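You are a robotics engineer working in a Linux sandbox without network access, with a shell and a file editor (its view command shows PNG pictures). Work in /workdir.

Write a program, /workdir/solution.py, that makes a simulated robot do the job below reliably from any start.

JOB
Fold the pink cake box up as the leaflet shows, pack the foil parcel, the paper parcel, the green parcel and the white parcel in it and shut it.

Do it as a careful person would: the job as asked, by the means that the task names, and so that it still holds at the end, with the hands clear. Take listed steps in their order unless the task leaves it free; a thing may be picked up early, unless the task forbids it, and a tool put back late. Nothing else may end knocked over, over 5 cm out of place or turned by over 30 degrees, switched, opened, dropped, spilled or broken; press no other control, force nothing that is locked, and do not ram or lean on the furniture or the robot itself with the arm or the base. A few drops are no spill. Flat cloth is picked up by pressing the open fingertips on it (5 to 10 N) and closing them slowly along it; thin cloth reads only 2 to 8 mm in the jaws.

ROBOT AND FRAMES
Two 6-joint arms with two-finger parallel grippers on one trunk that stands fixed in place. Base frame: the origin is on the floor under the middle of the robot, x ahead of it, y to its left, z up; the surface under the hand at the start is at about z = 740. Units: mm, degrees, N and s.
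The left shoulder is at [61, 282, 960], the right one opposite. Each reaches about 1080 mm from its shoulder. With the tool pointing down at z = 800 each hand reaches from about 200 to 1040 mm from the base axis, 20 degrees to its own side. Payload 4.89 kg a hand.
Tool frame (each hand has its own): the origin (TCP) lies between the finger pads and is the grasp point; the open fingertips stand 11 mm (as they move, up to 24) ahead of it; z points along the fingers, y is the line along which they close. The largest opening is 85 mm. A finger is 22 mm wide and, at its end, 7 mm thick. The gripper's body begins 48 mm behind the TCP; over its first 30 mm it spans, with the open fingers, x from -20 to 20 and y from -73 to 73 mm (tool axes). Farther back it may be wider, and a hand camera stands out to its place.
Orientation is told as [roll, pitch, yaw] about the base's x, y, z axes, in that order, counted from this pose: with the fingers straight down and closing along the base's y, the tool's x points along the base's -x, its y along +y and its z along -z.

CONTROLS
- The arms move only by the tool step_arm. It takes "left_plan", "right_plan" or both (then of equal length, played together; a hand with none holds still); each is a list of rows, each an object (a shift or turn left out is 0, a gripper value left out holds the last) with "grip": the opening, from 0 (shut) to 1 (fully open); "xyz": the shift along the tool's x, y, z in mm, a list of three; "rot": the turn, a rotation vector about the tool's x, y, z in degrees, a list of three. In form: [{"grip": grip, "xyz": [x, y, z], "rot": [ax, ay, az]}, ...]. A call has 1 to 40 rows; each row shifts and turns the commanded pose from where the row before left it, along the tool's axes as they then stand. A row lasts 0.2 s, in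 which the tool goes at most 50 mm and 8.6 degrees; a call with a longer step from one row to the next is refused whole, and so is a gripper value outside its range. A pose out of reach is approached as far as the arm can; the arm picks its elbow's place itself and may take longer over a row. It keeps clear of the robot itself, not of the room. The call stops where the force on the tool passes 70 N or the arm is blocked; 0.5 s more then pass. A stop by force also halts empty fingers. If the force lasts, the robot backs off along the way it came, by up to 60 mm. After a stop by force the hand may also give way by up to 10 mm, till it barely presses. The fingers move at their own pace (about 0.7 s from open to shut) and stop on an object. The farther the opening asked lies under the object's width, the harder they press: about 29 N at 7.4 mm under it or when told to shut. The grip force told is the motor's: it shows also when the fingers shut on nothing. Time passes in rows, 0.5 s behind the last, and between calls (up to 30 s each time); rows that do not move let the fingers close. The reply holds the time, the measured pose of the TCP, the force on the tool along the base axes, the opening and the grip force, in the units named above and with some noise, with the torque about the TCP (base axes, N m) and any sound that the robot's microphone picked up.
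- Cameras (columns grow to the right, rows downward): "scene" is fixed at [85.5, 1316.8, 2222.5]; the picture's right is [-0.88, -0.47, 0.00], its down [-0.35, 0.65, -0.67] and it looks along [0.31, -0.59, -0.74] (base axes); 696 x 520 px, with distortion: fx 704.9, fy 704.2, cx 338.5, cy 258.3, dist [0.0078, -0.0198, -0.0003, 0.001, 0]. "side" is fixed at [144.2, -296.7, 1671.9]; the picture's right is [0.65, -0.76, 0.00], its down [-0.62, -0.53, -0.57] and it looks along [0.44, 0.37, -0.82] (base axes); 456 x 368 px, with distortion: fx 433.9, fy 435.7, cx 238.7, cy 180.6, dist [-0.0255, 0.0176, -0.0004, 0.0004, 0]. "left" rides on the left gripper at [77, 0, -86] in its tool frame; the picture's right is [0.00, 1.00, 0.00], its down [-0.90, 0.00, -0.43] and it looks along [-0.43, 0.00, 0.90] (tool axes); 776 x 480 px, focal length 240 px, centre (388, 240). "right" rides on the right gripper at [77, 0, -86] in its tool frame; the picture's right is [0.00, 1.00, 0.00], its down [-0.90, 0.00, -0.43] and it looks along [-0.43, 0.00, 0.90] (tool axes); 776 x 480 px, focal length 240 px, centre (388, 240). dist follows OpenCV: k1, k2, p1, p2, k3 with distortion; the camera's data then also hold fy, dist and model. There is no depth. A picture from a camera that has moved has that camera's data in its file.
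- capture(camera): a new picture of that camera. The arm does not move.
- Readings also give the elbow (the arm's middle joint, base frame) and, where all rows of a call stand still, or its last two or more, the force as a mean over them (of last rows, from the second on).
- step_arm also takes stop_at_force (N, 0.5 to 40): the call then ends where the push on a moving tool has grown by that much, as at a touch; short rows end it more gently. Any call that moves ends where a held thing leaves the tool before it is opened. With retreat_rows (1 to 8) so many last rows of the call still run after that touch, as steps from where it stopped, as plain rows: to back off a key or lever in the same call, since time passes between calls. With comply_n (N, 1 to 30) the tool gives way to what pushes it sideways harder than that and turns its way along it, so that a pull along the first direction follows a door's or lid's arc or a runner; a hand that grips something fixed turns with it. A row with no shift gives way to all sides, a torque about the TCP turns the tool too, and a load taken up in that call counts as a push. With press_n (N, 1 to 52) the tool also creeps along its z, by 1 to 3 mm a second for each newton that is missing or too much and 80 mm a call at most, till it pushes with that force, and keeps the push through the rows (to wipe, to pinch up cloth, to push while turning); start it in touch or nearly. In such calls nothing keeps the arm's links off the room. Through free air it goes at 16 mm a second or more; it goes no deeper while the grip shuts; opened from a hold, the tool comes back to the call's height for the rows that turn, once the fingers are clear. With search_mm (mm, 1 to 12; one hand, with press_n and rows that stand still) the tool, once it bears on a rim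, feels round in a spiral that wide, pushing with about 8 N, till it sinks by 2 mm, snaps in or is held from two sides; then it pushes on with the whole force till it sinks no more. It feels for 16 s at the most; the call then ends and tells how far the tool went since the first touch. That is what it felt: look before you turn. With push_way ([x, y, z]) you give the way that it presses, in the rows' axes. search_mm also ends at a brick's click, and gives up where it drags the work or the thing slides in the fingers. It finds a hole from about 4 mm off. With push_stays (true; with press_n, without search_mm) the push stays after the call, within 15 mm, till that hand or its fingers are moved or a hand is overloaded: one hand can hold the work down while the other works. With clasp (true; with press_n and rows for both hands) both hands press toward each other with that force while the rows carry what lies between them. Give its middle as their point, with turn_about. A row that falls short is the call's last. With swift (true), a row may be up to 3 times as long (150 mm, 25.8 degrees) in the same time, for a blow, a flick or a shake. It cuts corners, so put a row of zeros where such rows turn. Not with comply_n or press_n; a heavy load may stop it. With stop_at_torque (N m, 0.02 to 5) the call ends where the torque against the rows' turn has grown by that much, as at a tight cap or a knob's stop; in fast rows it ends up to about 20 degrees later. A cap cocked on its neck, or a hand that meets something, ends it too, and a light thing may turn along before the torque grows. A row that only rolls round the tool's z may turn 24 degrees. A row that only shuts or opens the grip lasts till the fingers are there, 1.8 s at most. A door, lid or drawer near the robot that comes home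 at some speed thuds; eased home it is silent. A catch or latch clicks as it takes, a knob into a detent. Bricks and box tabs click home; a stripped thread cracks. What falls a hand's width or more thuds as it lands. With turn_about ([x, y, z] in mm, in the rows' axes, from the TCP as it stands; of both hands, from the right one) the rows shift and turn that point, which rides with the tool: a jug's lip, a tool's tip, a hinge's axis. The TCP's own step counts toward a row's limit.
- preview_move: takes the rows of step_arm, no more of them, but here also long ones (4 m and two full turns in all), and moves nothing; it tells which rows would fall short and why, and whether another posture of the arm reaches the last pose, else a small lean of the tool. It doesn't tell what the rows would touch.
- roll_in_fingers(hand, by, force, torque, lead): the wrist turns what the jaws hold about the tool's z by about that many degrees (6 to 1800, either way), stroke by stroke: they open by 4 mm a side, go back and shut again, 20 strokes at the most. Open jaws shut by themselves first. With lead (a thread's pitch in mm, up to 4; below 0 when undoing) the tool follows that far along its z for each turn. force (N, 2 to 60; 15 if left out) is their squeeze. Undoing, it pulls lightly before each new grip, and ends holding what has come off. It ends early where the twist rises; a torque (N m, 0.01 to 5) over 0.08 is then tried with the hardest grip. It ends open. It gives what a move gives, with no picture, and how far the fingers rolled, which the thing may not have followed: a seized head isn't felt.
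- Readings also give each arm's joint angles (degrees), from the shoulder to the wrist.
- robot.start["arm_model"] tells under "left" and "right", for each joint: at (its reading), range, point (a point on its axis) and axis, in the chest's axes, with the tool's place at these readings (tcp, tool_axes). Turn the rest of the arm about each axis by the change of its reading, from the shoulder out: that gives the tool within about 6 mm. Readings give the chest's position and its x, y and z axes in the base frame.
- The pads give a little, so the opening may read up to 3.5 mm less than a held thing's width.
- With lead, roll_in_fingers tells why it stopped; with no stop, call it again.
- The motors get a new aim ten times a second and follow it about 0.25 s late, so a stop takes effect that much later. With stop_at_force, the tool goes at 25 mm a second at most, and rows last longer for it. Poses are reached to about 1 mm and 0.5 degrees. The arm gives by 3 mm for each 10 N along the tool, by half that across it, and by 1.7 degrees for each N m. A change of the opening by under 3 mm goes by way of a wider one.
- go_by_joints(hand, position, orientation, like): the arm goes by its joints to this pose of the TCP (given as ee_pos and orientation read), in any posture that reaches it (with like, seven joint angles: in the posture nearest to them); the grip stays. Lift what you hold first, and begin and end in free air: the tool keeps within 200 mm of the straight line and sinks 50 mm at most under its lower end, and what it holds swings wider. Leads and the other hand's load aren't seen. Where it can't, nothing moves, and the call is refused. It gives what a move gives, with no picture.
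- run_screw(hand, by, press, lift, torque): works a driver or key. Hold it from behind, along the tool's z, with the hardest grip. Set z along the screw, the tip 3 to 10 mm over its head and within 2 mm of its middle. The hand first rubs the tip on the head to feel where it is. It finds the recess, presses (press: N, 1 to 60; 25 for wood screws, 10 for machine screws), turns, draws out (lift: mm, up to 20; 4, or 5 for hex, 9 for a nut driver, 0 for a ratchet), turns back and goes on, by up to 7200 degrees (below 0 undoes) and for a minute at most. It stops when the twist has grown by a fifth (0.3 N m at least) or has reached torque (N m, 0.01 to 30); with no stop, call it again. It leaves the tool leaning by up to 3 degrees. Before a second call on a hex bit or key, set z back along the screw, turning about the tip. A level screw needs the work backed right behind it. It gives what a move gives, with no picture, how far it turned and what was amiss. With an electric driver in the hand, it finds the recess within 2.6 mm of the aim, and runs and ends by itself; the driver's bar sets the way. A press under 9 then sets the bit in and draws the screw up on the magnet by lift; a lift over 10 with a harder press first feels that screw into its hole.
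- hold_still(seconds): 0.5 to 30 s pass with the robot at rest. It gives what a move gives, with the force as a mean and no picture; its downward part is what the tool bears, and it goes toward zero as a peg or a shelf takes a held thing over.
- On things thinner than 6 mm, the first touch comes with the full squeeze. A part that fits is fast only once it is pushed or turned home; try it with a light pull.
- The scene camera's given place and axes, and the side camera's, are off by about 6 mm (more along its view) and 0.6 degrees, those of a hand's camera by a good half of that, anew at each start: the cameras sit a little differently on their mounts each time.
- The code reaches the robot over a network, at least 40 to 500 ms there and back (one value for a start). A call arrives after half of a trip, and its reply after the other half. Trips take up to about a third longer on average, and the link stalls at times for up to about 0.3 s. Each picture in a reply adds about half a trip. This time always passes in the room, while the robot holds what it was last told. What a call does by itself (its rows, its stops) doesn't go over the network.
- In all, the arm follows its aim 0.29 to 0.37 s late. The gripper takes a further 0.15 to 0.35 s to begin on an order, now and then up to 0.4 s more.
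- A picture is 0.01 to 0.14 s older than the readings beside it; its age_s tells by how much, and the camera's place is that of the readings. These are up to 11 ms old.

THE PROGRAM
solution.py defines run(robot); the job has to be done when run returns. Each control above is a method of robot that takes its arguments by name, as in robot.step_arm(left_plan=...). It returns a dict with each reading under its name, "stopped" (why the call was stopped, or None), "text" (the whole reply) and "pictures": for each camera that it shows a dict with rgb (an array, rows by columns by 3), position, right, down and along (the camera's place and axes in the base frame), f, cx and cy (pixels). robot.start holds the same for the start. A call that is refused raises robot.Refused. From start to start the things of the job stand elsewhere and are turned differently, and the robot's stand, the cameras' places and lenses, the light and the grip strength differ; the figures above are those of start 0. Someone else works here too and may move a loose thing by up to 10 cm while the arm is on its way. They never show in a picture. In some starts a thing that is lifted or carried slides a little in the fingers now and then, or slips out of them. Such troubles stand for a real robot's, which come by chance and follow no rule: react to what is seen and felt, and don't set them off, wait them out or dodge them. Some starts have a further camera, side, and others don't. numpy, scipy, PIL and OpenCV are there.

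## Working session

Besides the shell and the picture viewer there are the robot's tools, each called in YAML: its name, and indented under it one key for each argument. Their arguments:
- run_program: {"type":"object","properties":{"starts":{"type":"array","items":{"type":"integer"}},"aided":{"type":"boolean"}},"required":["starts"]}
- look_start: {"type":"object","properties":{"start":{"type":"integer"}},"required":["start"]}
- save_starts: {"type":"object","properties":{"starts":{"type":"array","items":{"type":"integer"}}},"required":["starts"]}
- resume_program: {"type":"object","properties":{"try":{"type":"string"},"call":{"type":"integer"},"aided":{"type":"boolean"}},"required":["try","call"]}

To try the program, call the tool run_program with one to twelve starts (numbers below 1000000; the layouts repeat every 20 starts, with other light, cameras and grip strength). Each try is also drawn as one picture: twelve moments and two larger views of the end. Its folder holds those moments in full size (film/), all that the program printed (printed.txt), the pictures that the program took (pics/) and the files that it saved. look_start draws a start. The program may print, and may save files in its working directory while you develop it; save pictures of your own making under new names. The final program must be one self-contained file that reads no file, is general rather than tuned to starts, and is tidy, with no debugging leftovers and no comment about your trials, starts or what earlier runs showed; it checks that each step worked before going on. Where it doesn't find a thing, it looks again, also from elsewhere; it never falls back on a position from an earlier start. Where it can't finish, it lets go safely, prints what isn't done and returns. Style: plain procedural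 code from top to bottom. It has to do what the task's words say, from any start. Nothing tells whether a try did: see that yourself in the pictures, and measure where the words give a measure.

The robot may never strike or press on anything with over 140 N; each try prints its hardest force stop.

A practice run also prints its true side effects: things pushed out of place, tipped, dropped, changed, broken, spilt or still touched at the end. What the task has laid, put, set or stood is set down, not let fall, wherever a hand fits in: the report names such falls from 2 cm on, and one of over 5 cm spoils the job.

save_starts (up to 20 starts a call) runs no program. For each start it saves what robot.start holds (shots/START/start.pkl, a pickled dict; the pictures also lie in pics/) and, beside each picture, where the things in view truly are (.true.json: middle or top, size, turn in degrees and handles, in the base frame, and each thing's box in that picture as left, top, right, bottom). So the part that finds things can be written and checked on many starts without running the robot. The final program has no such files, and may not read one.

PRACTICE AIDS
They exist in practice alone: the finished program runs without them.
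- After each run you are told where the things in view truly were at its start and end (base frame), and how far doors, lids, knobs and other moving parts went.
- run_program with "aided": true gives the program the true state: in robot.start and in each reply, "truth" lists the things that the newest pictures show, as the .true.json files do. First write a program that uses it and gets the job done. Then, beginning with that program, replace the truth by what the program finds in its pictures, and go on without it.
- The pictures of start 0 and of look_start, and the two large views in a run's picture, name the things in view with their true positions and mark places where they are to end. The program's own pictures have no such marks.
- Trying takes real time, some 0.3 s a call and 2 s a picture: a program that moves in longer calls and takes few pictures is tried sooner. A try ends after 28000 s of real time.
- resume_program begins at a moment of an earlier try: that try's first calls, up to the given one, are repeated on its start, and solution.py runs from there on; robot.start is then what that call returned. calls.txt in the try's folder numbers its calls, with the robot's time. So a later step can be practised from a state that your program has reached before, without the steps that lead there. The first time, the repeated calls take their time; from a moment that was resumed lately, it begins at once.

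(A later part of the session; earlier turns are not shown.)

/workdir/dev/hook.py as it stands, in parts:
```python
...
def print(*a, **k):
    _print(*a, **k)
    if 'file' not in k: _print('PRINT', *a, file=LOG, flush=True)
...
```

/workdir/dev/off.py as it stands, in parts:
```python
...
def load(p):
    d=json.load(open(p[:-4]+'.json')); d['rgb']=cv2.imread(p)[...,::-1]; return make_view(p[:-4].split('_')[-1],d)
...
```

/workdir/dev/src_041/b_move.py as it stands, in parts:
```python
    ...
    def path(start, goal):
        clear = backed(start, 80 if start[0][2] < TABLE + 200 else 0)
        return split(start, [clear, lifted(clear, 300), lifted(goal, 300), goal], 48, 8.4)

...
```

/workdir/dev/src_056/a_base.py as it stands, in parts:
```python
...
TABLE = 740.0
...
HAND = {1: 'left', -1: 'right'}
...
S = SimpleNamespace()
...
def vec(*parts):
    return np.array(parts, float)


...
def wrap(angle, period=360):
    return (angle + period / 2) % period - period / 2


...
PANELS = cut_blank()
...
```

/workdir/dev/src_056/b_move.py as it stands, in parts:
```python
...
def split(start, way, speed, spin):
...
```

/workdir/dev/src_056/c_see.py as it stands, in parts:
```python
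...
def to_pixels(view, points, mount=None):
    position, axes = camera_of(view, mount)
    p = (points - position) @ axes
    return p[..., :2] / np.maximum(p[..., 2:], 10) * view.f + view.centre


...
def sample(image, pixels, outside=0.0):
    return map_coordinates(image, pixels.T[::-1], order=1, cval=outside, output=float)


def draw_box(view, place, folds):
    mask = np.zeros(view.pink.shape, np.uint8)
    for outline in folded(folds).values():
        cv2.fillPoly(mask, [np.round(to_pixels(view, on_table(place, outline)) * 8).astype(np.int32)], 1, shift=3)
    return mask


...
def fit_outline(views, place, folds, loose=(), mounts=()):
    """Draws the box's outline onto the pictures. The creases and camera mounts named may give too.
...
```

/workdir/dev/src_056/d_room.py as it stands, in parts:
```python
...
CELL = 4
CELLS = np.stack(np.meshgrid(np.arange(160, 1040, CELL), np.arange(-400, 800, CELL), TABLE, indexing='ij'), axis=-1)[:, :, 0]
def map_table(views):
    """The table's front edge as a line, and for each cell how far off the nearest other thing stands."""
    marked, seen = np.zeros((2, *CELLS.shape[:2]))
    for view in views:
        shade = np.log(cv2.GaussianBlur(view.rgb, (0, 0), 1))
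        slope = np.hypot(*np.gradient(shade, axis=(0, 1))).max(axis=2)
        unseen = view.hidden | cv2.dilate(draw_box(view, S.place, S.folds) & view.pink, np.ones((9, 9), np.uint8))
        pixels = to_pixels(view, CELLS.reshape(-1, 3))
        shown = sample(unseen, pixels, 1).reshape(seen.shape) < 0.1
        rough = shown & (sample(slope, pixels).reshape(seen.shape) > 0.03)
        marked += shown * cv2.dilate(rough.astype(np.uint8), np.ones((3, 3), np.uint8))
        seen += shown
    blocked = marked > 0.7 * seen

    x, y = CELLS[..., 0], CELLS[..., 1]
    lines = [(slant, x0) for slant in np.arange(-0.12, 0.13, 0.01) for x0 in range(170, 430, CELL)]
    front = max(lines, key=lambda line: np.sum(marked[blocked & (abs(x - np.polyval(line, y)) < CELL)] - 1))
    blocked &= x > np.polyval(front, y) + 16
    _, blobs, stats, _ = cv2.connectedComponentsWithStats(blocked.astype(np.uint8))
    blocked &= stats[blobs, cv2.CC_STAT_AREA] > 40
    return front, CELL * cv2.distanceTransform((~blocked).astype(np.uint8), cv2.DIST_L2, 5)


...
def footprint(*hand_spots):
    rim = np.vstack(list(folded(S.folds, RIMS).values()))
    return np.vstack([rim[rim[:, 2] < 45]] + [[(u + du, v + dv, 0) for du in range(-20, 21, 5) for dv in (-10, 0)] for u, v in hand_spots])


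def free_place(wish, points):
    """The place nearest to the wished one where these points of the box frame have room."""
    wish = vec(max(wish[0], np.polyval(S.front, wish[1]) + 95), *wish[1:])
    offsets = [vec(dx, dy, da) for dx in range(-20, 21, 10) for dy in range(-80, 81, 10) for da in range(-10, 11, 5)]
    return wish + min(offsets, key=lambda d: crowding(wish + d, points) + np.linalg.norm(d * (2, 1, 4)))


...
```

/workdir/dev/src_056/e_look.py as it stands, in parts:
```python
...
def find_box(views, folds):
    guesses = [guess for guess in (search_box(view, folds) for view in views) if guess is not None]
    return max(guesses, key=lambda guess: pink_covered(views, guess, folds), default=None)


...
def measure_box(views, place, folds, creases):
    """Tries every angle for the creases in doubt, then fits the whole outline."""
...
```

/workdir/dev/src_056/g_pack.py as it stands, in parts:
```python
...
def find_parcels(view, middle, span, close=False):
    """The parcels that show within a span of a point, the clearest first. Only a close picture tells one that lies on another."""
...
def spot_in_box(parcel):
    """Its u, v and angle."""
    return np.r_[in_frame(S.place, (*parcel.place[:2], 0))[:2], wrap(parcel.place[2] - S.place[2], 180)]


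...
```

```bash
cd /workdir && cat > /tmp/st.py <<'EOF'
exec(open('/workdir/dev/off.py').read())
import os
def pics(run): return sorted([p for p in glob.glob(f'/workdir/runs/{run}/pics/*.png') if '/000' not in p],key=lambda p:int(os.path.basename(p).split('_')[0]))
def survey_off(run):
    P=pics(run); names=[p.split('_')[-1][:-4] for p in P]
    k=max(i for i in range(min(len(P)-5,16)) if names[i:i+5]==['right']*3+['left']*2 and (i==0 or True) and i%5 in(0,1))
    V=[load(p) for p in P[k:k+5]]
    S.folds=dict.fromkeys(PANELS,0.0); S.mount={'left':np.zeros(6),'right':np.zeros(6)}
    place=find_box(V[:3],S.folds)
    place,_,mount,share=fit_outline(V,place,S.folds,mounts=('left','right'))
    S.place,S.mount=vec(*place[:2],wrap(place[2]-45)+45),mount
    S.front,S.room=map_table(V); return P,k
if __name__=='__main__':
  for run in sys.argv[1:]:
    P,k=survey_off(run)
    F=dict.fromkeys(PANELS,0.0)
    F.update({'front wall':88,'back wall':90,'lid':-31,'right wing':30})
    for s in HAND.values(): F.update({f'{s} {n}':90 for n in ('outer wall','wall top','inner wall','front ear','back ear')})
    S.folds=F
    print(run,k,'front',S.front,'edge at y=162:',np.polyval(S.front,162),'station',free_place(vec(465,162,10),footprint()))
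EOF
python3 /tmp/st.py $(ls runs | grep ^056)
```

```text
056_start128 0 front (np.float64(-5.551115123125783e-17), 278) edge at y=162: 278.0 station [465. 162.  10.]
056_start129 0 front (np.float64(-5.551115123125783e-17), 226) edge at y=162: 226.0 station [465. 162.  10.]
056_start130 0 front (np.float64(-5.551115123125783e-17), 278) edge at y=162: 278.0 station [465. 162.  10.]
056_start131 5 front (np.float64(-5.551115123125783e-17), 326) edge at y=162: 326.0 station [465. 162.  10.]
056_start132 0 front (np.float64(-5.551115123125783e-17), 326) edge at y=162: 326.0 station [465. 162.  10.]
056_start133 6 front (np.float64(-5.551115123125783e-17), 170) edge at y=162: 170.0 station [465. 162.  10.]
056_start134 5 front (np.float64(-0.040000000000000036), 426) edge at y=162: 419.52 station [514.52 162.    10.  ]
056_start135 10 front (np.float64(-0.040000000000000036), 406) edge at y=162: 399.52 station [494.52 162.    10.  ]
056_start136 0 front (np.float64(-5.551115123125783e-17), 278) edge at y=162: 278.0 station [465. 162.  10.]
056_start137 5 front (np.float64(-5.551115123125783e-17), 278) edge at y=162: 278.0 station [465. 162.  10.]
056_start138 0 front (np.float64(-5.551115123125783e-17), 274) edge at y=162: 274.0 station [465. 162.  10.]
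056_start139 0 front (np.float64(-5.551115123125783e-17), 374) edge at y=162: 374.0 station [469. 162.  10.]
```

```bash
cd /workdir && python3 /tmp/st.py $(ls runs | grep '^05[34]') | sed 's/np.float64//; s/-5.551115123125783e-17/0/' && cat > /tmp/st2.py <<'EOF'
__name__='x'
exec(open('/tmp/st.py').read())
rows=[]
for run in sys.argv[1:]:
    P,k=survey_off(run)
    ims=[]
    for p in (P[k],P[k+1],P[k+3]):
        v=load(p); im=cv2.imread(p)
        pts=np.array([(np.polyval(S.front,y),y,TABLE) for y in range(-400,800,20)])
        for q in to_pixels(v,pts): cv2.circle(im,(int(q[0]),int(q[1])),1,(0,255,0),-1)
        ims.append(cv2.resize(im,None,fx=0.7,fy=0.7,interpolation=cv2.INTER_AREA))
    rows.append(np.hstack(ims))
cv2.imwrite('/tmp/e.png',np.vstack(rows))
EOF
python3 /tmp/st2.py 056_start134 056_start135 056_start133
```

```text
053_start100 0 front ((0), 378) edge at y=162: 378.0 station [473. 162.  10.]
053_start101 0 front ((0), 278) edge at y=162: 278.0 station [465. 162.  10.]
053_start102 5 front ((0), 278) edge at y=162: 278.0 station [465. 162.  10.]
053_start103 0 front ((0), 330) edge at y=162: 330.0 station [465. 162.  10.]
053_start104 0 front ((0), 330) edge at y=162: 330.0 station [465. 162.  10.]
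053_start105 0 front ((0), 278) edge at y=162: 278.0 station [465. 162.  10.]
053_start106 0 front ((0), 374) edge at y=162: 374.0 station [469. 162.  10.]
053_start107 0 front ((0), 274) edge at y=162: 274.0 station [465. 162.  10.]
053_start108 0 front ((0), 274) edge at y=162: 274.0 station [465. 162.  10.]
053_start109 0 front ((0), 170) edge at y=162: 170.0 station [465. 162.  10.]
053_start110 0 front ((0), 278) edge at y=162: 278.0 station [465. 162.  10.]
053_start111 5 front ((0), 326) edge at y=162: 326.0 station [465. 162.  10.]
054_start112 0 front ((0), 326) edge at y=162: 326.0 station [465. 162.  10.]
054_start113 6 front ((0), 226) edge at y=162: 226.0 station [465. 162.  10.]
054_start114 5 front ((-0.040000000000000036), 426) edge at y=162: 419.52 station [514.52 162.    10.  ]
054_start115 5 front ((0), 394) edge at y=162: 394.0 station [489. 162.  10.]
054_start116 0 front ((0), 278) edge at y=162: 278.0 station [465. 162.  10.]
054_start117 5 front ((0), 278) edge at y=162: 278.0 station [465. 162.  10.]
054_start118 0 front ((0), 274) edge at y=162: 274.0 station [465. 162.  10.]
054_start119 0 front ((0), 374) edge at y=162: 374.0 station [469. 162.  10.]
054_start233 6 front ((-0.020000000000000046), 170) edge at y=162: 166.76 station [465. 162.  10.]
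054_start337 5 front ((0), 274) edge at y=162: 274.0 station [465. 162.  10.]
054_start454 5 front ((-0.040000000000000036), 422) edge at y=162: 415.52 station [510.52 162.    10.  ]
054_start568 0 front ((0), 274) edge at y=162: 274.0 station [465. 162.  10.]
```

View /tmp/e.png

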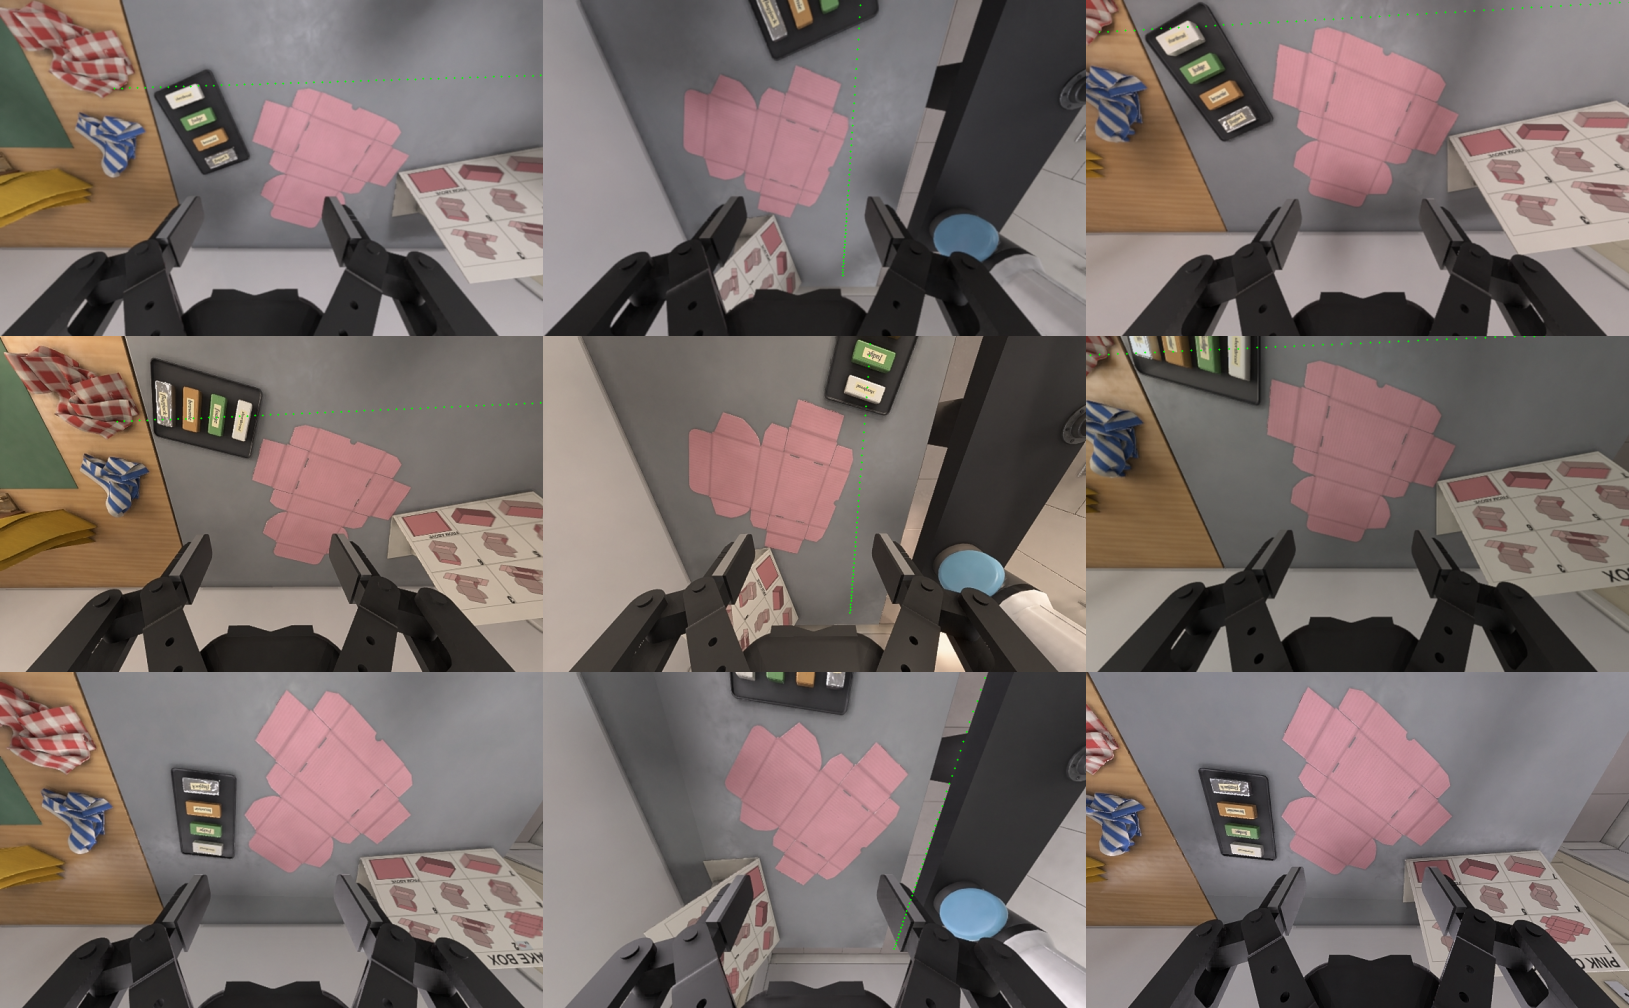

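```bash
cd /workdir && cat > /tmp/st3.py <<'EOF'
__name__='x'
exec(open('/tmp/st.py').read())
out={}
for run in sys.argv[1:]:
    P=pics(run); names=[p.split('_')[-1][:-4] for p in P]
    for k in [i for i in range(16) if names[i:i+5]==['right']*3+['left']*2 and i%5 in(0,1)]:
        V=[load(p) for p in P[k:k+5]]
        S.folds=dict.fromkeys(PANELS,0.0); S.mount={'left':np.zeros(6),'right':np.zeros(6)}
        place=find_box(V[:3],S.folds)
        place,_,mount,share=fit_outline(V,place,S.folds,mounts=('left','right'))
        S.place,S.mount=vec(*place[:2],wrap(place[2]-45)+45),mount
        marked, seen = np.zeros((2, *CELLS.shape[:2])); per=[]
        for view in V:
            shade = np.log(cv2.GaussianBlur(view.rgb, (0, 0), 1))
            slope = np.hypot(*np.gradient(shade, axis=(0, 1))).max(axis=2)
            unseen = view.hidden | cv2.dilate(draw_box(view, S.place, S.folds) & view.pink, np.ones((9, 9), np.uint8))
            pixels = to_pixels(view, CELLS.reshape(-1, 3))
            shown = sample(unseen, pixels, 1).reshape(seen.shape) < 0.1
            sl=sample(slope, pixels).reshape(seen.shape)
            rough = shown & (sl > 0.03)
            marked += shown * cv2.dilate(rough.astype(np.uint8), np.ones((3, 3), np.uint8))
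            seen += shown; per.append((shown,sl))
        out[run,k]=dict(marked=marked,seen=seen,place=S.place,per=per,old=map_table(V)[0])
pickle.dump(out,open('/tmp/maps_%s.pkl'%sys.argv[1],'wb'))
EOF
rm -f /tmp/maps_*.pkl; nproc; for b in 053 054 056; do python3 /tmp/st3.py $(ls runs | grep "^$b") & done; wait
cat > /tmp/st4.py <<'EOF'
exec(open('/workdir/dev/off.py').read())
M={}
for f in sorted(glob.glob('/tmp/maps_*.pkl')): M.update(pickle.load(open(f,'rb')))
x,y=CELLS[...,0],CELLS[...,1]
for key,m in sorted(M.items(),key=lambda kv:(int(kv[0][0].split('start')[1])%20,kv[0])):
    marked,seen=m['marked'],m['seen']
    prof=[]
    for x0 in range(170,430,CELL):
        best=max((marked[c].sum()/max(seen[c].sum(),1),s) for s in np.arange(-0.12,0.13,0.01) for c in [(abs(x-np.polyval((s,x0),y))<CELL/2)&(y>-250)&(y<600)])
        prof.append(best[0])
    print(key[0][9:].rjust(3),key[1],'old',m['old'][1],''.join(str(min(9,int(p*10))) for p in prof))
EOF
python3 /tmp/st4.py
```

```text
2
100 0 old 378 99976665554443222222333444444444444444444555555667799965432222222
101 0 old 278 99976655544334444445555557999533321111111111000000000000000000000
102 0 old 278 99966655444333333444456667999655443333333333332333333333333333333
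102 5 old 278 99966555444333333445655667999654333233333333322222333333333333444
103 0 old 330 99966655444332222233333444444444455566799943221111111111110000000
104 0 old 330 99965554443332112222223343333333344456677743221110000000000000000
105 0 old 278 99966555443333333344665677999643322221111111000000000000000000000
106 0 old 374 99966655544332221111222333333333333333333334444455566643222111110
107 0 old 274 99966555444333344444556678999543222211100000000000000000000000000
108 0 old 274 99966555444332233334445677998643322211110000000000000000000000000
568 0 old 274 99966655444332233333445567787643222111100000000000000000000000000
128 0 old 278 99966555443322223333445667999432221111100000000000000000000000000
109 0 old 170 99665555556679999543222211100000000000000000000000000000000001112
129 0 old 226 99966655556789999654322211100000000000000000000000000000000000112
110 0 old 278 99665554443333344574556667999543222211111100000000000000000000000
130 0 old 278 99866655544333344544445567999643322211111110000000000000000000000
111 0 old 326 99866555444332222223333333333334444456888633222111111110000000011
111 5 old 326 99966655444332222223333333333333444556788643322111110000000000011
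131 0 old 326 99665554443322222233223344445444455667999543322222222222210000111
131 5 old 326 99766554443322222332333333444544455667999543222111111111110000011
112 0 old 326 98665544433322122222233333333334444556888543222111111110000000000
132 0 old 326 99976665554433222223333444444444455566888853322211111111110000000
113 0 old 226 99966555555668999554333222111000000000000000000000000000000001112
113 6 old 226 99966655556789999754332221100000000000000000000000000000000000111
233 0 old 226 99966655556678999654433322110000000000000000000000000000000001112
233 6 old 170 99966655555678999954332221100000000000000000000000000000000000111
133 0 old 226 99966655544566999544322222111000000000000000000000000000000111223
133 6 old 170 99976555444566999654322211100000000000000000000000000000000001112
114 0 old 426 99966656667899999965433221110000000000000000000000112223322333333
114 5 old 426 99966555566789999954433221100000000000000000000000111122211111111
454 0 old 422 99966655555778999764332221110000000000000000000000112222222222333
454 5 old 422 99966555555678999954332222110000000000000000000000011111111111111
134 0 old 422 99986655555778999965439992211111111111110000000000112233322222233
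134 5 old 426 99976555555677999965439222222222221111000000000000111222211111111
115 0 old 374 99666555556789998654322222211111122222333444455555555555556666666
115 5 old 394 99966555556789999654333332211111111111222222333333333333333333344
135 0 old 370 99966656666789999964322222211111111222333444445555555555555666666
135 5 old 406 99966555556779999964433332221111111111222223333333333333334555555
135 10 old 406 99966555566779999964433322211111111111122222222223333333333333333
116 0 old 278 99966655544344444445559977999644332221111100000000000000000000000
136 0 old 278 99966655544344444444569978999543332221110000000000000000000000000
117 0 old 278 99966654444433333333445566886544433443332222222222222222222222222
117 5 old 278 99966555444333444456774566887633322222211111111111111222222222222
337 0 old 274 99966655444333333333445566998544434444332222211111222222222222222
337 5 old 274 99966655444333334455665567887543333322211111111111111122222222222
137 0 old 274 99966655443333333333455667999554434444332233222222222333232233333
137 5 old 278 99966655444444444456665567999533333222122222211111222222222233333
118 0 old 274 99766555443323333334456667999432222111110000000011222223333344444
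138 0 old 274 99976665544444455555559998999654333222111111000012222223333344444
119 0 old 374 99965554444332211111223333333333433333333344445566777633222222111
139 0 old 374 99966655444333222222233333333333333333334444455555688643222221111
```

```bash
cd /workdir && cat > /tmp/st5.py <<'EOF'
exec(open('/workdir/dev/off.py').read())
M={}
for f in sorted(glob.glob('/tmp/maps_*.pkl')): M.update(pickle.load(open(f,'rb')))
rows=[]
for key in [('056_start134',0),('054_start115',0),('053_start106',0),('053_start104',0)]:
    m=M[key]; ims=[]
    for shown,sl in m['per']:
        im=np.dstack([np.clip(sl/0.06,0,1)*255*shown]*3); im[~shown]=(90,0,0); ims.append(im[:110])
    fr=m['marked']/np.maximum(m['seen'],1); ims.append(np.dstack([fr*255]*3)[:110])
    rows.append(np.vstack([np.hstack(ims[:3]),np.hstack(ims[3:]),np.full((3,900,3),(0,255,255))]))
cv2.imwrite('/tmp/e.png',cv2.resize(np.vstack(rows).astype(np.uint8),None,fx=1.4,fy=1.4))
EOF
python3 /tmp/st5.py
```

```text
(no output)
```

View /tmp/e.png

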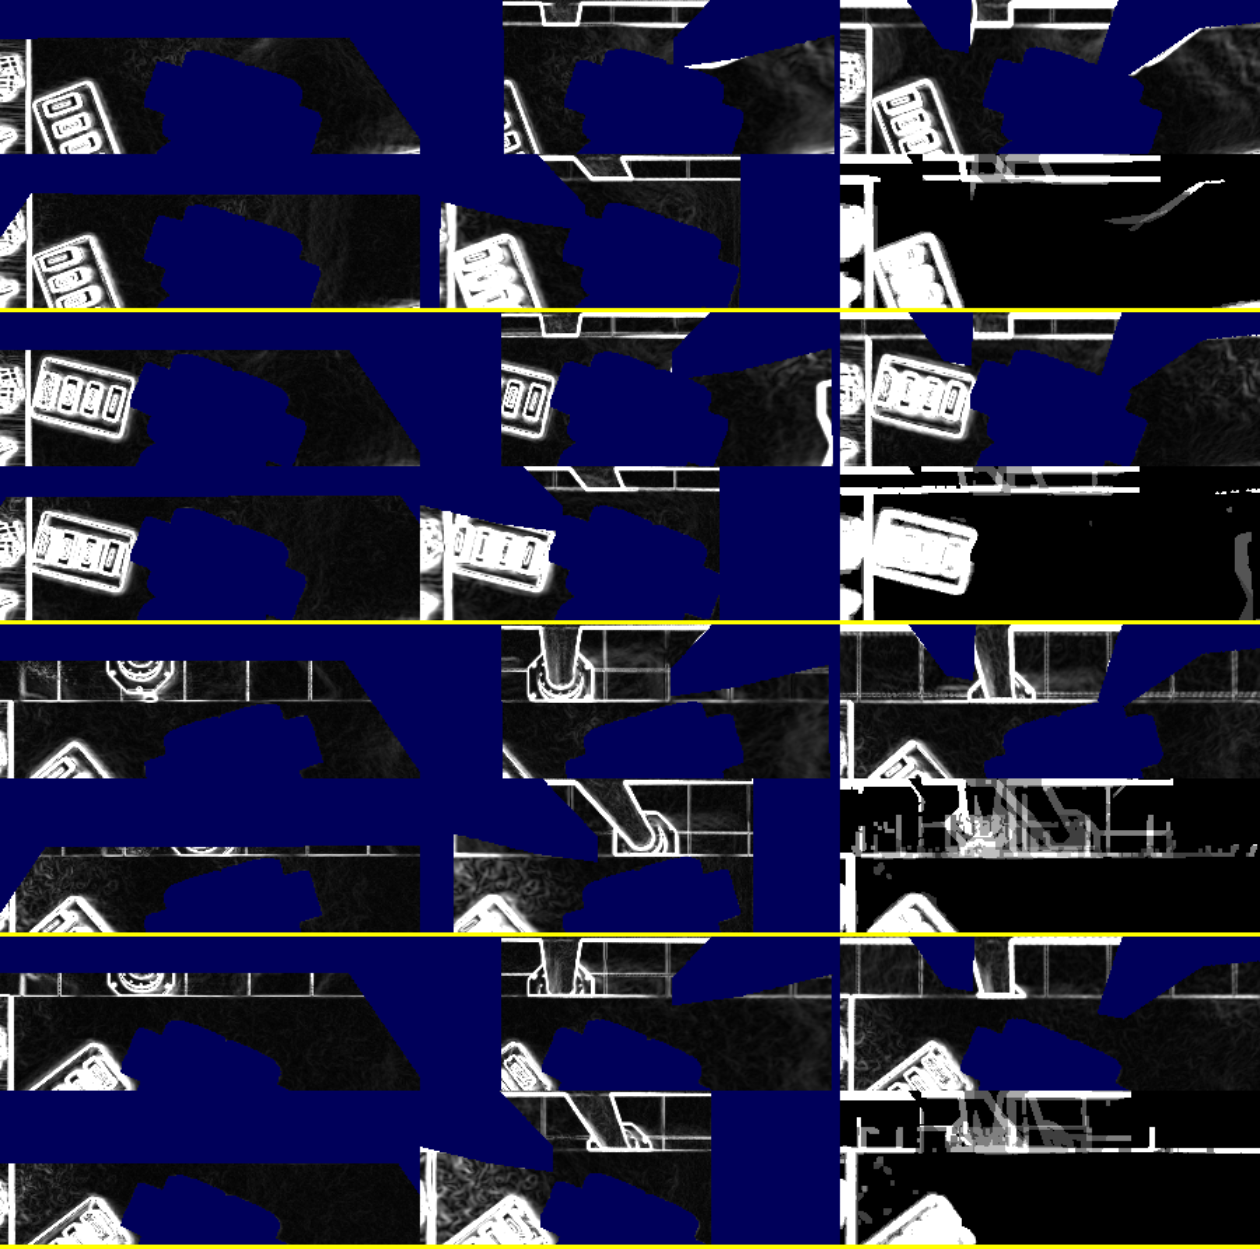

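```bash
cd /workdir && cat > /tmp/st6.py <<'EOF'
exec(open('/workdir/dev/off.py').read())
M={}
for f in sorted(glob.glob('/tmp/maps_*.pkl')): M.update(pickle.load(open(f,'rb')))
x,y=CELLS[...,0],CELLS[...,1]
for key,m in sorted(M.items(),key=lambda kv:(int(kv[0][0].split('start')[1])%20,kv[0])):
    marked,seen=m['marked'],m['seen']
    out=[]
    for var in (0,1):
        edges = marked/np.maximum(seen,1) if var==0 else marked
        ledge = edges - np.roll(edges,-5,axis=0)
        sc={(round(s,2),x0):ledge[abs(x-np.polyval((s,x0),y))<CELL].sum() for s in np.arange(-0.12,0.13,0.01) for x0 in range(198,430,CELL)}
        b=max(sc,key=sc.get); o=max((k for k in sc if abs(k[1]-b[1])>24),key=sc.get)
        out.append(f"{b[0]:5.2f} {b[1]} {sc[b]:5.0f} | {o[0]:5.2f} {o[1]} {sc[o]:5.0f}")
    print(key[0][9:].rjust(3),str(key[1]).rjust(2),'old',m['old'][1],'   ',*out,sep='   ')
EOF
python3 /tmp/st6.py
```

```text
100    0   old   378         -0.00 378   529 |  0.05 350   118   -0.00 378  1681 |  0.06 350   278
101    0   old   278         -0.00 278   423 | -0.07 198   124   -0.00 278  1333 | -0.08 198   276
102    0   old   278         -0.00 278   486 | -0.05 306   113   -0.00 278  1517 | -0.09 198   290
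102    5   old   278         -0.00 278   535 |  0.12 210   112   -0.00 278  1741 | -0.09 198   300
103    0   old   330         -0.00 326   454 | -0.07 198   126   -0.00 330  1684 | -0.05 358   352
104    0   old   330         -0.00 326   463 | -0.04 354   126   -0.00 330  1228 | -0.09 198   271
105    0   old   278         -0.00 278   515 | -0.05 306   110   -0.00 278  1756 | -0.09 198   286
106    0   old   374         -0.00 378   361 | -0.07 198   126   -0.00 378  1512 | -0.09 198   289
107    0   old   274         -0.00 274   548 | -0.07 198   134   -0.00 278  1344 | -0.08 198   293
108    0   old   274         -0.00 278   528 | -0.05 306   131   -0.00 278  1303 | -0.09 198   300
568    0   old   274         -0.00 278   435 | -0.09 198   114   -0.00 278  1044 | -0.09 198   316
128    0   old   278         -0.00 274   548 | -0.04 302   141   -0.00 274  1293 | -0.09 198   291
109    0   old   170         -0.00 226   308 | -0.10 198   142   -0.00 226   640 | -0.10 198   264
129    0   old   226         -0.00 226   390 |  0.09 254   108   -0.00 226   844 | -0.09 254   231
110    0   old   278         -0.00 274   515 | -0.05 302   131   -0.00 278  1725 | -0.05 306   300
130    0   old   278         -0.00 278   537 | -0.07 198   149   -0.00 278  1771 | -0.08 198   338
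111    0   old   326         -0.00 326   486 | -0.07 198   134   -0.00 326  1721 | -0.05 354   300
111    5   old   326         -0.00 326   485 | -0.07 198   136   -0.00 326  1789 | -0.09 198   312
131    0   old   326         -0.00 322   467 | -0.04 350   128   -0.00 322  1668 | -0.04 350   466
131    5   old   326         -0.00 326   471 | -0.07 198   118   -0.00 326  1755 | -0.05 358   347
112    0   old   326         -0.00 326   466 | -0.08 198   106   -0.00 326  1704 | -0.09 198   265
132    0   old   326         -0.00 326   504 | -0.04 354   135   -0.00 326  1807 | -0.04 354   457
113    0   old   226         -0.00 226   456 | -0.06 254   140   -0.00 226  1157 | -0.07 254   268
113    6   old   226         -0.00 230   456 |  0.11 202   121   -0.00 230   879 | -0.09 258   224
233    0   old   226         -0.00 226   474 | -0.06 254   124   -0.00 226  1179 | -0.07 254   233
233    6   old   170          0.01 230   359 | -0.09 202   126   -0.00 226   741 | -0.08 254   274
133    0   old   226         -0.00 226   444 | -0.05 254   124   -0.00 226  1075 | -0.11 198   224
133    6   old   170         -0.00 226   287 | -0.09 198   122   -0.00 226   620 | -0.09 198   267
114    0   old   426         -0.00 226   425 | -0.06 254   124   -0.00 226   801 | -0.07 254   254
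114    5   old   426          0.01 230   429 |  0.10 202   131    0.01 226   817 | -0.08 254   268
454    0   old   422         -0.00 230   377 |  0.09 202   114   -0.00 230   733 | -0.09 198   242
454    5   old   422         -0.00 230   338 |  0.09 202   119   -0.00 230   738 | -0.08 258   218
134    0   old   422          0.01 230   356 |  0.10 202   128    0.01 230   687 | -0.08 198   269
134    5   old   426          0.01 230   266 | -0.09 202   139   -0.00 230   595 | -0.09 198   315
115    0   old   374         -0.00 226   428 |  0.09 198    87   -0.00 226   818 | -0.11 198   164
115    5   old   394         -0.00 230   424 |  0.10 202   136   -0.00 226   849 | -0.11 198   185
135    0   old   370         -0.00 230   402 |  0.09 202   141   -0.00 230   786 | -0.10 202   253
135    5   old   406         -0.00 230   400 | -0.11 202   119   -0.00 230   816 | -0.11 202   210
135   10   old   406         -0.00 230   388 |  0.09 202   116   -0.00 230   810 | -0.10 202   212
116    0   old   278         -0.00 278   498 |  0.12 210   136   -0.00 278  1665 | -0.09 198   302
136    0   old   278         -0.00 274   524 | -0.04 302   154   -0.00 278  1722 | -0.09 198   301
117    0   old   278         -0.00 278   375 |  0.12 218    96   -0.00 278  1234 |  0.09 250   280
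117    5   old   278         -0.00 278   453 | -0.08 198    96   -0.00 278  1604 | -0.08 198   271
337    0   old   274         -0.00 274   414 | -0.09 198    88   -0.00 274  1363 |  0.08 302   330
337    5   old   274         -0.00 278   480 | -0.09 198   104   -0.00 278  1684 | -0.09 198   287
137    0   old   274         -0.00 274   426 | -0.05 302    94   -0.00 274  1379 |  0.08 302   291
137    5   old   278         -0.00 274   474 |  0.12 214   122   -0.00 278  1636 | -0.09 198   270
118    0   old   274         -0.00 274   533 | -0.04 302   146   -0.00 274  1249 | -0.09 198   285
138    0   old   274         -0.00 278   488 |  0.11 214   144   -0.00 278  1612 | -0.08 198   318
119    0   old   374         -0.00 374   411 | -0.08 198   112   -0.00 374  1702 | -0.07 402   400
139    0   old   374         -0.00 374   419 | -0.08 198   109   -0.00 374  1762 | -0.06 402   370
```

```bash
cd /workdir && python3 - <<'EOF'
p='src/d_room.py'; s=open(p).read()
old=s[s.index("    x, y = CELLS[..., 0], CELLS[..., 1]\n"):s.index("    blocked &= x > np.polyval(front, y) + 16")]
new='''    # The front edge is a long thin line, beyond the robot's own stand and with bare table behind it.
    x, y = CELLS[..., 0], CELLS[..., 1]
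    ledge = marked - np.roll(marked, -5, axis=0)
    lines = [(slant, x0) for slant in np.arange(-0.12, 0.13, 0.01) for x0 in range(198, 430, CELL)]
    front = max(lines, key=lambda line: np.sum(ledge[abs(x - np.polyval(line, y)) < CELL]))
'''
open(p,'w').write(s.replace(old,new))
EOF
cat > /tmp/pv.py <<'EOF'
__name__='x'
exec(open('/tmp/st.py').read())
for run in sys.argv[1:]:
    P,k=survey_off(run)
    F=dict.fromkeys(PANELS,0.0)
    F.update({'front wall':88,'back wall':90,'lid':-30,'right wing':88,'left wing':88,'flap':64})
    for s in HAND.values(): F.update({f'{s} {n}':90 for n in ('outer wall','wall top','inner wall','front ear','back ear')})
    place=vec(max(465,np.polyval(S.front,162)+95),162,10); out=[]
    for i,p in enumerate(P):
        d=json.load(open(p[:-4]+'.json'))
        if 'right' in p and abs(d['position'][2]-TABLE-310)<4 and 'left' in P[i-2]:
            V=[load(q) for q in P[i-2:i]]
            if not out: place=find_box(V,F)
            place,F,share=measure_box(V,place,dict(F),['lid']); S.place=place
            ps=[(q.name,spot_in_box(q)) for q in find_parcels(load(p),S.place,110)]
            out.append(' '.join(f"{n[0]}{s[1]:.0f}/{s[2]:.0f}" for n,s in sorted(ps,key=lambda t:-t[1][1]) if abs(s[0])<55 and abs(s[1])<90)+f" [{place[0]:.0f},{place[1]:.0f},{place[2]:.0f}]")
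    print(run[9:],' | '.join(out),flush=True)
EOF
R=($(ls runs | grep ^056)); python3 /tmp/pv.py ${R[@]:0:6} > /tmp/a.txt & python3 /tmp/pv.py ${R[@]:6:6} > /tmp/b.txt; wait; cat /tmp/a.txt /tmp/b.txt
```

```text
128 f36/0 [459,150,12] | f36/-0 p-35/-1 [464,151,12] | f74/1 p-67/-2 [464,151,12] | f74/1 g9/0 p-67/-2 [465,151,12] | f72/2 g37/1 p-67/-2 [465,151,12] | f74/-0 g39/1 w-15/-0 p-71/-1 [465,151,12]
129 f36/0 [466,151,11] | f36/1 p-35/-0 [467,151,11] | f75/-1 p-67/-0 [467,152,11] | f76/-1 g9/-0 p-66/-0 [467,151,11] | f74/1 g40/1 p-66/-0 [467,151,11] | f74/1 g39/1 w-14/-1 p-66/-0 [467,151,11]
130 f36/0 [466,157,11] | f36/-0 p-34/0 [467,157,11] | f72/2 p-67/-1 [467,157,11] | f72/2 g10/0 p-67/-1 [467,157,11] | f74/1 g39/2 p-68/-1 [467,157,11] | f74/2 g39/2 w-14/-0 p-71/-0 [467,157,11]
131 f36/-0 [465,156,12] | f35/-0 p-36/-0 [465,157,12] | f74/1 p-68/-1 [465,156,12] | f74/1 g9/-0 p-68/-1 [465,156,12] | w75/1 g38/1 p-68/-1 [464,156,12] | f75/-0 g38/1 w-15/-0 p-68/-1 [465,156,12]
132 f36/0 [470,157,12] | f36/0 p-34/-0 [471,157,12] | f75/1 p-67/-1 [470,158,12] | f75/1 g9/0 p-67/-1 [470,157,12] | f72/1 g39/0 p-67/-1 [470,157,12] | f72/1 g39/1 w-15/-0 p-67/-1 [470,157,12]
133 f35/-1 [467,152,11] | f35/-1 p-35/-0 [468,152,11] | f76/-0 p-68/-2 [467,152,11] | f76/0 g8/0 p-68/-2 [468,152,11] | f72/1 g37/1 p-67/-2 [468,152,11] | f76/-0 g38/1 w-16/1 p-73/-1 [468,152,11]
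134 f35/0 [515,160,10] | f35/0 p-34/2 [515,159,11] | f72/1 p-71/2 [515,160,11] | f72/1 g8/-1 p-71/2 [515,160,11] | f74/1 g39/2 p-69/-2 [515,159,10] | f77/1 g42/2 w-14/2 p-70/-1 [515,159,11]
135 f35/0 [495,157,12] | f35/0 p-36/0 [494,157,12] | f75/1 p-66/-0 [495,157,12] | f74/1 g8/-0 p-67/0 [495,157,12] | f72/2 g38/3 p-67/0 [495,157,12] | f73/2 g38/2 w-16/-0 p-67/0 [495,156,12]
136 f36/-0 [470,150,11] | f35/-1 p-34/3 [471,150,12] | f74/1 p-67/-1 [471,150,12] | f74/2 g8/-0 p-67/-1 [471,150,11] | f73/1 g39/1 p-66/-1 [471,150,11] | f73/1 g38/0 w-16/0 p-66/-1 [471,150,11]
137 f36/1 [465,156,12] | f36/0 p-32/0 [466,157,12] | f73/1 g9/-1 p-68/-3 [466,156,12] | f74/2 g40/1 p-68/-1 [466,156,12] | f74/1 g39/1 w-14/0 p-68/-2 [466,156,12]
138 f38/0 [467,157,11] | f38/0 p-32/-0 [467,157,11] | f76/0 p-66/1 [468,157,11] | f76/-0 g10/0 p-67/1 [467,157,11] | f76/1 g39/2 p-67/1 [467,158,11] | f79/1 g43/1 w-13/0 p-68/-0 [467,157,11]
139 f36/-0 [467,158,11] | f36/-1 p-34/1 [467,158,11] | f73/1 p-68/-1 [467,158,11] | f73/1 g10/0 p-69/-1 [468,158,11] | f74/1 g40/1 p-73/-1 [467,158,11] | f75/4 g40/1 w-15/-0 p-71/3 [467,158,11]
```

```bash
cd /workdir && for r in $(ls -d runs/050_* runs/045_* runs/051_* runs/052_* 2>/dev/null); do [ -f $r/log.txt ] && { echo "-- $r"; sed -n '/pack the white/,/shut the lid/p' $r/log.txt | grep -E ' (p|f|g)\[' | cut -c1-170; }; done; sed -n '/pack the white/,/shut the lid/p' $(ls -d runs/050_* | head -1)/log.txt | cut -c1-200
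```

```text
-- runs/045_start23
-- runs/045_start24
-- runs/045_start25
-- runs/045_start33
-- runs/045_start40
-- runs/045_start42
-- runs/045_start48
-- runs/045_start49
-- runs/045_start52
-- runs/045_start54
-- runs/045_start57
-- runs/045_start58
-- runs/050_start1037
-- runs/050_start23
-- runs/050_start48
-- runs/050_start61
-- runs/050_start66
-- runs/050_start67
-- runs/050_start70
-- runs/050_start71
-- runs/050_start73
-- runs/050_start75
463 r[  5 -19   7] F[-1  0  0] w40.8 p[  1 -75  12]-2
-- runs/050_start76
-- runs/050_start79
-- runs/051_start61
-- runs/051_start66
-- runs/051_start67
-- runs/051_start71
-- runs/052_start61
-- runs/052_start66
-- runs/052_start67
-- runs/052_start71
#24 call 426 t1418 s1349 pack the white parcel 1mm0.3 3mm0.1
  act
428    parcels white:[1.1 0.3]-0 c1.00
429 r[  18 -342  120] F[ 1 -1  0] 
430    parcels white:[ 2.5 -0.5]0 c0.98
431 r[  18 -343   47] F[0 0 0] w51.3 
432 r[  19 -343   12] F[0 0 2] w51.3 
433 r[  20 -342   10] F[1 1 4] w33.8 w[  20 -342   14]-67
435 r[  18 -344   47] F[0 0 0] w33.8 w[  18 -343   51]-67
436 r[  2 -17  37] F[-1  0  1] w33.8 w[  2 -17  41]-0
437 r[  4 -17   8] F[-1  1  0] w33.8 TOUCH w[  4 -18  12]-0
438 r[  4 -18   9] F[0 0 0] w40.3 
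439 r[  4 -17 119] F[-1  0  1] w40.3 
440 r[  5 -17 200] F[0 0 0] w40.3 
445 == look [465.8 170.3  12.4] err[-0.6  0.7  0. ] LID=-31/-32 LW=93/88 share0.95 cpu1.1 
447    parcels white:[1.3 0.6]1 c0.99 foil:[0.9 0.7]-1 c0.96 green:[1.1 1.4]1 c0.92 paper:[0.9 1.5]-0 c0.78
#25 call 447 t1466 s1400 shut the lid 2mm0.3 2mm0.1
```

```bash
cd /workdir && for r in 050_start1037 050_start75; do sed -n '/fold the right wing/,/pack the foil/p;/shut the lid/,$p' runs/$r/log.txt | cut -c1-150; done | head -130; grep -h "== look" runs/050_*/log.txt runs/045_*/log.txt | grep -o "[RL]W=[0-9]*/[0-9]*" | sort | uniq -c | sort -k2 | awk '{printf "%s(%s) ",$2,$1}'
```

```text
#16 call 283 t1000 s926 fold the right wing 2mm0.3 3mm0.2
  act
284 l[-14 105  45] F[-1  0  0] w42.2 
285 l[-13 105  42] F[-1  0  0] w6.6 g35 box[469 164 741  11]
287 r[ 103 -128  152] F[1 0 0] w67.7 
288 r[ 102 -124  145] F[-1 -1  0] w3.0 g1 RW=37
289 r[105 -67 149] F[ 1 -1  0] w5.0 g8 FLAP=-10 LID=-32 RW=146 box[467 162 744   9]
291 r[ 89 -96 158] F[ 0  0 -2] w1.9 g5 FLAP=-2 LID=-28 RW=90 box[469 163 743  10]
292 r[ 88 -96 160] F[0 0 0] w25.9 box[469 164 741  11]
294 l[-14 105  43] F[1 1 0] w28.4 LIW=92 LWT=88
295 l[-42 103 119] F[ 0  0 -1] w28.4 
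300 == look [467.6 165.3  11.2] err[-1.8  1.   0.5] LID=-27/-28 RW=89/87 share0.79 cpu2.8 
#17 call 300 t1075 s991 fold the left wing 1mm0.1 1mm0.3
  act
301 r[ -17 -104   45] F[ 0 -1  1] w42.3 
302 r[ -15 -104   42] F[0 0 0] w6.9 g35 RW=87
303 l[146 184 186] F[0 0 0] w68.6 
304 l[120 135 146] F[-1 -1 -1] w68.6 
305 l[117 129 141] F[-1  1  0] w3.8 g0 
306 l[ 91  88 157] F[ 1 -1 -1] w2.1 g4 LW=104
307 l[106  69 149] F[2 4 2] w4.5 g6 FLAP=-12 LW=147 LID=-32 box[466 165 743  12]
309 l[ 90  95 158] F[0 1 0] w1.8 g4 FLAP=-2 LW=91 LID=-27 box[468 165 742  11]
310 l[ 89  95 160] F[ 0 -1  0] w26.1 LW=88
312 r[ -16 -104   43] F[ 0  1 -1] w28.4 RWT=88
313 r[ -62 -105  110] F[0 0 0] w28.4 
318 == look [466.6 165.7  11.7] err[-1.6  0.8  0.3] LID=-26/-27 LW=93/88 share0.91 cpu2.3 
#18 call 318 t1157 s1058 fold the tuck flap 1mm0.3 2mm0.4
  act
319 r[-16 -99  48] F[0 1 0] w42.6 
320 r[-14 -99  45] F[1 0 0] w7.1 g35 RIW=93 box[467 170 741  12]
324 l[156   0 151] F[2 0 3] w2.4 g2 FLAP=114 LID=-52
326 l[156   1 181] F[0 0 0] w2.0 g2 FLAP=67 LID=-42
327 l[156   1 182] F[-1  0 -1] w26.1 LID=-34
328 l[133   1 248] F[ 0 -1  0] w26.1 FLAP=57
329 r[ -15 -100   46] F[0 0 0] w28.5 
330 r[ -62 -102  109] F[ 0  0 -1] w28.5 
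335 == look [465.1 170.9  12.2] err[-1.4  1.3 -0.1] LID=-31/-32 FLAP=58/57 LW=93/88 share0.82 cpu2.4 
#19 call 335 t1226 s1122 pack the foil parcel 1mm0.3 3mm0.2
#25 call 447 t1466 s1400 shut the lid 2mm0.3 2mm0.1
  act
448 r[ -33 -100   56] F[ 0 -1 -1] w42.5 
449 r[ -31 -101   54] F[ 1 -2  1] w7.0 g35 box[466 173 741  12]
450 l[180   1 153] F[ 1 -1  0] 
451 l[ 35   0 140] F[0 0 2] LID=33
452 l[ 21   0 127] F[1 0 1] LID=44
453 l[-13   0 160] F[1 0 0] w80.8 LID=38
454 l[-22   1 136] F[-1 -1  0] w68.0 FLAP=78
455 r[ -32 -101   54] F[ 0  0 -1] w27.4 
456 r[ -66 -100   81] F[0 1 0] w27.4 RWT=86
457 r[ -62 -231  112] F[0 1 0] w27.4 BW=91
458 r[ 113 -168   70] F[ 1 -1  0] 
459 r[100 -22  46] F[0 1 1] 
460 r[76 -2 39] F[ 0 -1  0] 
461 l[-29   1 121] F[ 0 -1  2] w64.5 FLAP=88 LID=48
462 l[-31   0 108] F[-1  1  1] w59.9 FLAP=101 f[-5 79 12]2 g[-3 43 12]2 LID=55 p[ -2 -68  12]-1 w[  0 -15  12]1 box[463 172 741  12]
463 l[-29   1 101] F[1 1 0] w51.1 FLAP=110 f[ 0 79 12]2 g[ 2 43 12]2 LID=58 p[  4 -68  12]-0 w[  4 -15  12]1 box[466 173 741  12]
464 l[-30   0  92] F[-1  0  1] w47.3 SLIP FLAP=114 LID=65
465 l[-31   0  92] F[0 0 3] w47.3 
466 l[-35   0  81] F[-1  1  2] w50.4 FLAP=105 LID=72 box[468 174 741  12]
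467 l[-36  -1  76] F[-1  1  1] w54.6 FLAP=98 LID=76
468 l[-41  -1  74] F[0 0 2] w60.5 LID=80
469 l[-44   0  73] F[0 0 1] w68.5 FLAP=94 LID=85
470 l[-49   0  74] F[ 1 -1  1] w79.0 
471 l[-48   0  58] F[4 0 6] w81.0 FLAP=89 f[-12  79  13]2 g[-10  43  12]2 LID=91 p[ -8 -68  13]-0 w[ -7 -14  12]1 box[455 171 741  12]
473 l[-50   0  80] F[0 0 0] w78.6 
474 r[ 110 -172   71] F[0 0 0] 
475 l[-44   0 157] F[ 0 -1  0] w78.6 
476 r[ 129 -218  133] F[0 0 0] 
481 == look [453.1 170.8  12.5] err[-0.6 -0.3 -0. ] LID=86/91 RWT=90/86 share0.97 cpu2.3 
PRINT The box is folded, packed and shut.
end t1600 BW=91 FLAP=89 FW=85 LBE=90 LFE=90 LIW=92 LOW=90 LWT=87 LW=89 LID=91 RBE=90 RFE=90 RIW=94 ROW=90 RWT=86 RW=89
#16 call 304 t1020 s958 fold the right wing 0mm0.1 1mm0.2
  act
305 l[-17 103  44] F[0 0 0] w42.5 
306 l[-16 103  41] F[ 0  0 -1] w6.8 g37 box[486 159 741  11]
308 r[ 100 -130  156] F[0 0 0] w68.5 
309 r[ 100 -125  149] F[-1  0  1] w4.4 g0 RW=37
310 r[105 -66 148] F[-3  0  3] w2.4 g31 FLAP=-24 RW=151 box[486 159 743  10]
312 r[ 89 -96 156] F[ 1  0 -1] w1.7 g30 FLAP=-11 RW=91 box[487 160 741  11]
313 r[ 89 -96 158] F[ 0 -1  0] w25.9 
315 l[-16 103  42] F[0 0 0] w28.0 LWT=87
316 l[-43 104 118] F[-1  0  0] w28.0 
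321 == look [487.3 157.5  11.1] err[ 0.3 -2.1  0.2] LID=-29/-27 FLAP=0/-11 RW=94/90 share0.96 cpu2.3 
#17 call 321 t1090 s1020 fold the left wing 1mm0.2 1mm0.1
  act
322 r[ -17 -102   45] F[0 1 1] w41.9 
323 r[ -16 -102   43] F[-1  0  0] w6.7 g37 
324 l[145 185 185] F[-1  0  0] w68.5 
325 l[118 136 144] F[ 0  0 -1] w68.5 
326 l[115 130 139] F[-1  0  0] w4.7 g0 
327 l[ 91  90 156] F[2 2 0] w2.0 g31 LW=105
328 l[105  70 149] F[1 7 7] w2.7 g31 FLAP=-23 LW=150 box[485 158 743  12]
330 l[ 89  98 157] F[3 2 1] w2.0 g30 FLAP=-11 LW=91
331 l[ 88  97 158] F[1 0 0] w25.8 box[486 159 741  11]
333 r[ -17 -102   44] F[0 0 0] w28.5 RWT=85
334 r[ -62 -102  109] F[-1 -1  1] w28.5 
339 == look [485.8 156.9  11.5] err[-0.6 -2.6  0.3] LID=-27/-27 FLAP=0/-11 LW=91/90 RWT=90/85 RW=94/90 share0.95 cpu2.2 
#18 call 339 t1164 s1085 fold the tuck flap 1mm0.3 0mm0.1
  act
340 r[ -16 -103   44] F[0 1 0] w42.2 
341 r[ -15 -103   41] F[0 0 0] w6.8 g37 RIW=95 box[486 157 741  11]
344 l[156   1 202] F[-1  0  1] w2.6 g3 FLAP=-3
345 l[155   1 150] F[2 1 2] w2.6 g3 FLAP=114 LID=-53
347 l[156   1 181] F[1 0 1] w2.0 g3 FLAP=68 LID=-42
348 l[156   1 182] F[0 0 0] w25.8 FLAP=65 LID=-34
349 l[132   1 247] F[0 0 0] w25.8 FLAP=55 LID=-29
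350 r[ -15 -103   43] F[-1  1  0] w28.3 
351 r[ -61 -104  108] F[0 1 0] w28.3 
356 == look [485.5 155.2  11.8] err[ 0.1 -2.3 -0. ] LID=-29/-29 FLAP=54/55 RWT=90/84 RIW=90/95 RW=94/90 share0.96 cpu2.1 
#19 call 356 t1226 s1145 pack the foil parcel 1mm0.2 1mm0.2
#25 call 472 t1455 s1421 shut the lid 0mm0.2 1mm0.3
  act
473 r[ -30 -103   54] F[0 1 0] w42.1 
474 r[ -28 -103   52] F[0 0 1] w6.7 g37 
475 l[172   0 155] F[0 0 0] 
476 l[ 35   0 138] F[1 0 1] LID=34
477 l[ 22   0 126] F[-1  0  1] LID=45
478 l[-12   0 159] F[2 0 0] w80.9 LID=39
479 l[-22   0 135] F[ 0 -1  0] w68.0 FLAP=78
480 r[ -29 -103   53] F[-1  0 -1] w28.3 RWT=84
481 r[ -63 -102   82] F[0 0 0] w28.3 
482 r[ -61 -230  111] F[1 0 0] w28.3 BW=91
483 r[ 110 -171   70] F[0 0 0] 
484 r[100 -20  45] F[1 0 0] 
485 r[76  0 39] F[1 0 0] 
486 l[-27   0 120] F[1 1 0] w64.9 FLAP=91 LID=47 box[484 156 741  12]
487 l[-31   0 107] F[-1  0  2] w60.1 FLAP=101 f[-4 74 12]2 g[ 2 37 12]2 LID=56 p[ -2 -77  12]-1 w[  0 -22  12]0 box[482 155 741  12]
488 l[-29   0 100] F[-1  1  1] w50.3 SLIP FLAP=108 f[ 4 75 12]2 g[ 9 37 12]2 LID=60 p[  5 -78  12]-1 w[  7 -22  12]0 box[488 156 741  12]
489 l[-29   0  99] F[-1 -2  2] w50.3 
490 l[-30   0  92] F[-1  2  2] w47.4 FLAP=113 LID=65
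LW=133/89(1) LW=133/90(8) LW=88/86(2) LW=89/87(2) LW=89/88(1) LW=90/87(1) LW=90/88(1) LW=91/88(4) LW=91/90(4) LW=92/90(6) LW=93/88(8) LW=93/90(1) RW=21/23(1) RW=24/23(1) RW=26/23(2) RW=26/24(3) RW=27/23(2) RW=27/24(3) RW=27/25(1) RW=28/23(1) RW=28/24(3) RW=28/25(1) RW=29/26(1) RW=30/28(1) RW=31/28(1) RW=32/32(2) RW=33/31(2) RW=34/31(1) RW=34/32(1) RW=34/33(9) RW=35/33(7) RW=36/33(3) RW=36/34(1) RW=37/32(13) RW=37/33(3) RW=88/90(1) RW=89/86(1) RW=89/87(1) RW=90/86(10) RW=90/87(1) RW=91/87(10) RW=92/87(9) RW=92/88(28) RW=92/90(1) RW=93/87(10) RW=93/88(9) RW=94/88(24) RW=94/89(11) RW=94/90(20) RW=95/89(3) RW=95/90(27) RW=96/90(21) RW=96/91(1) 
```

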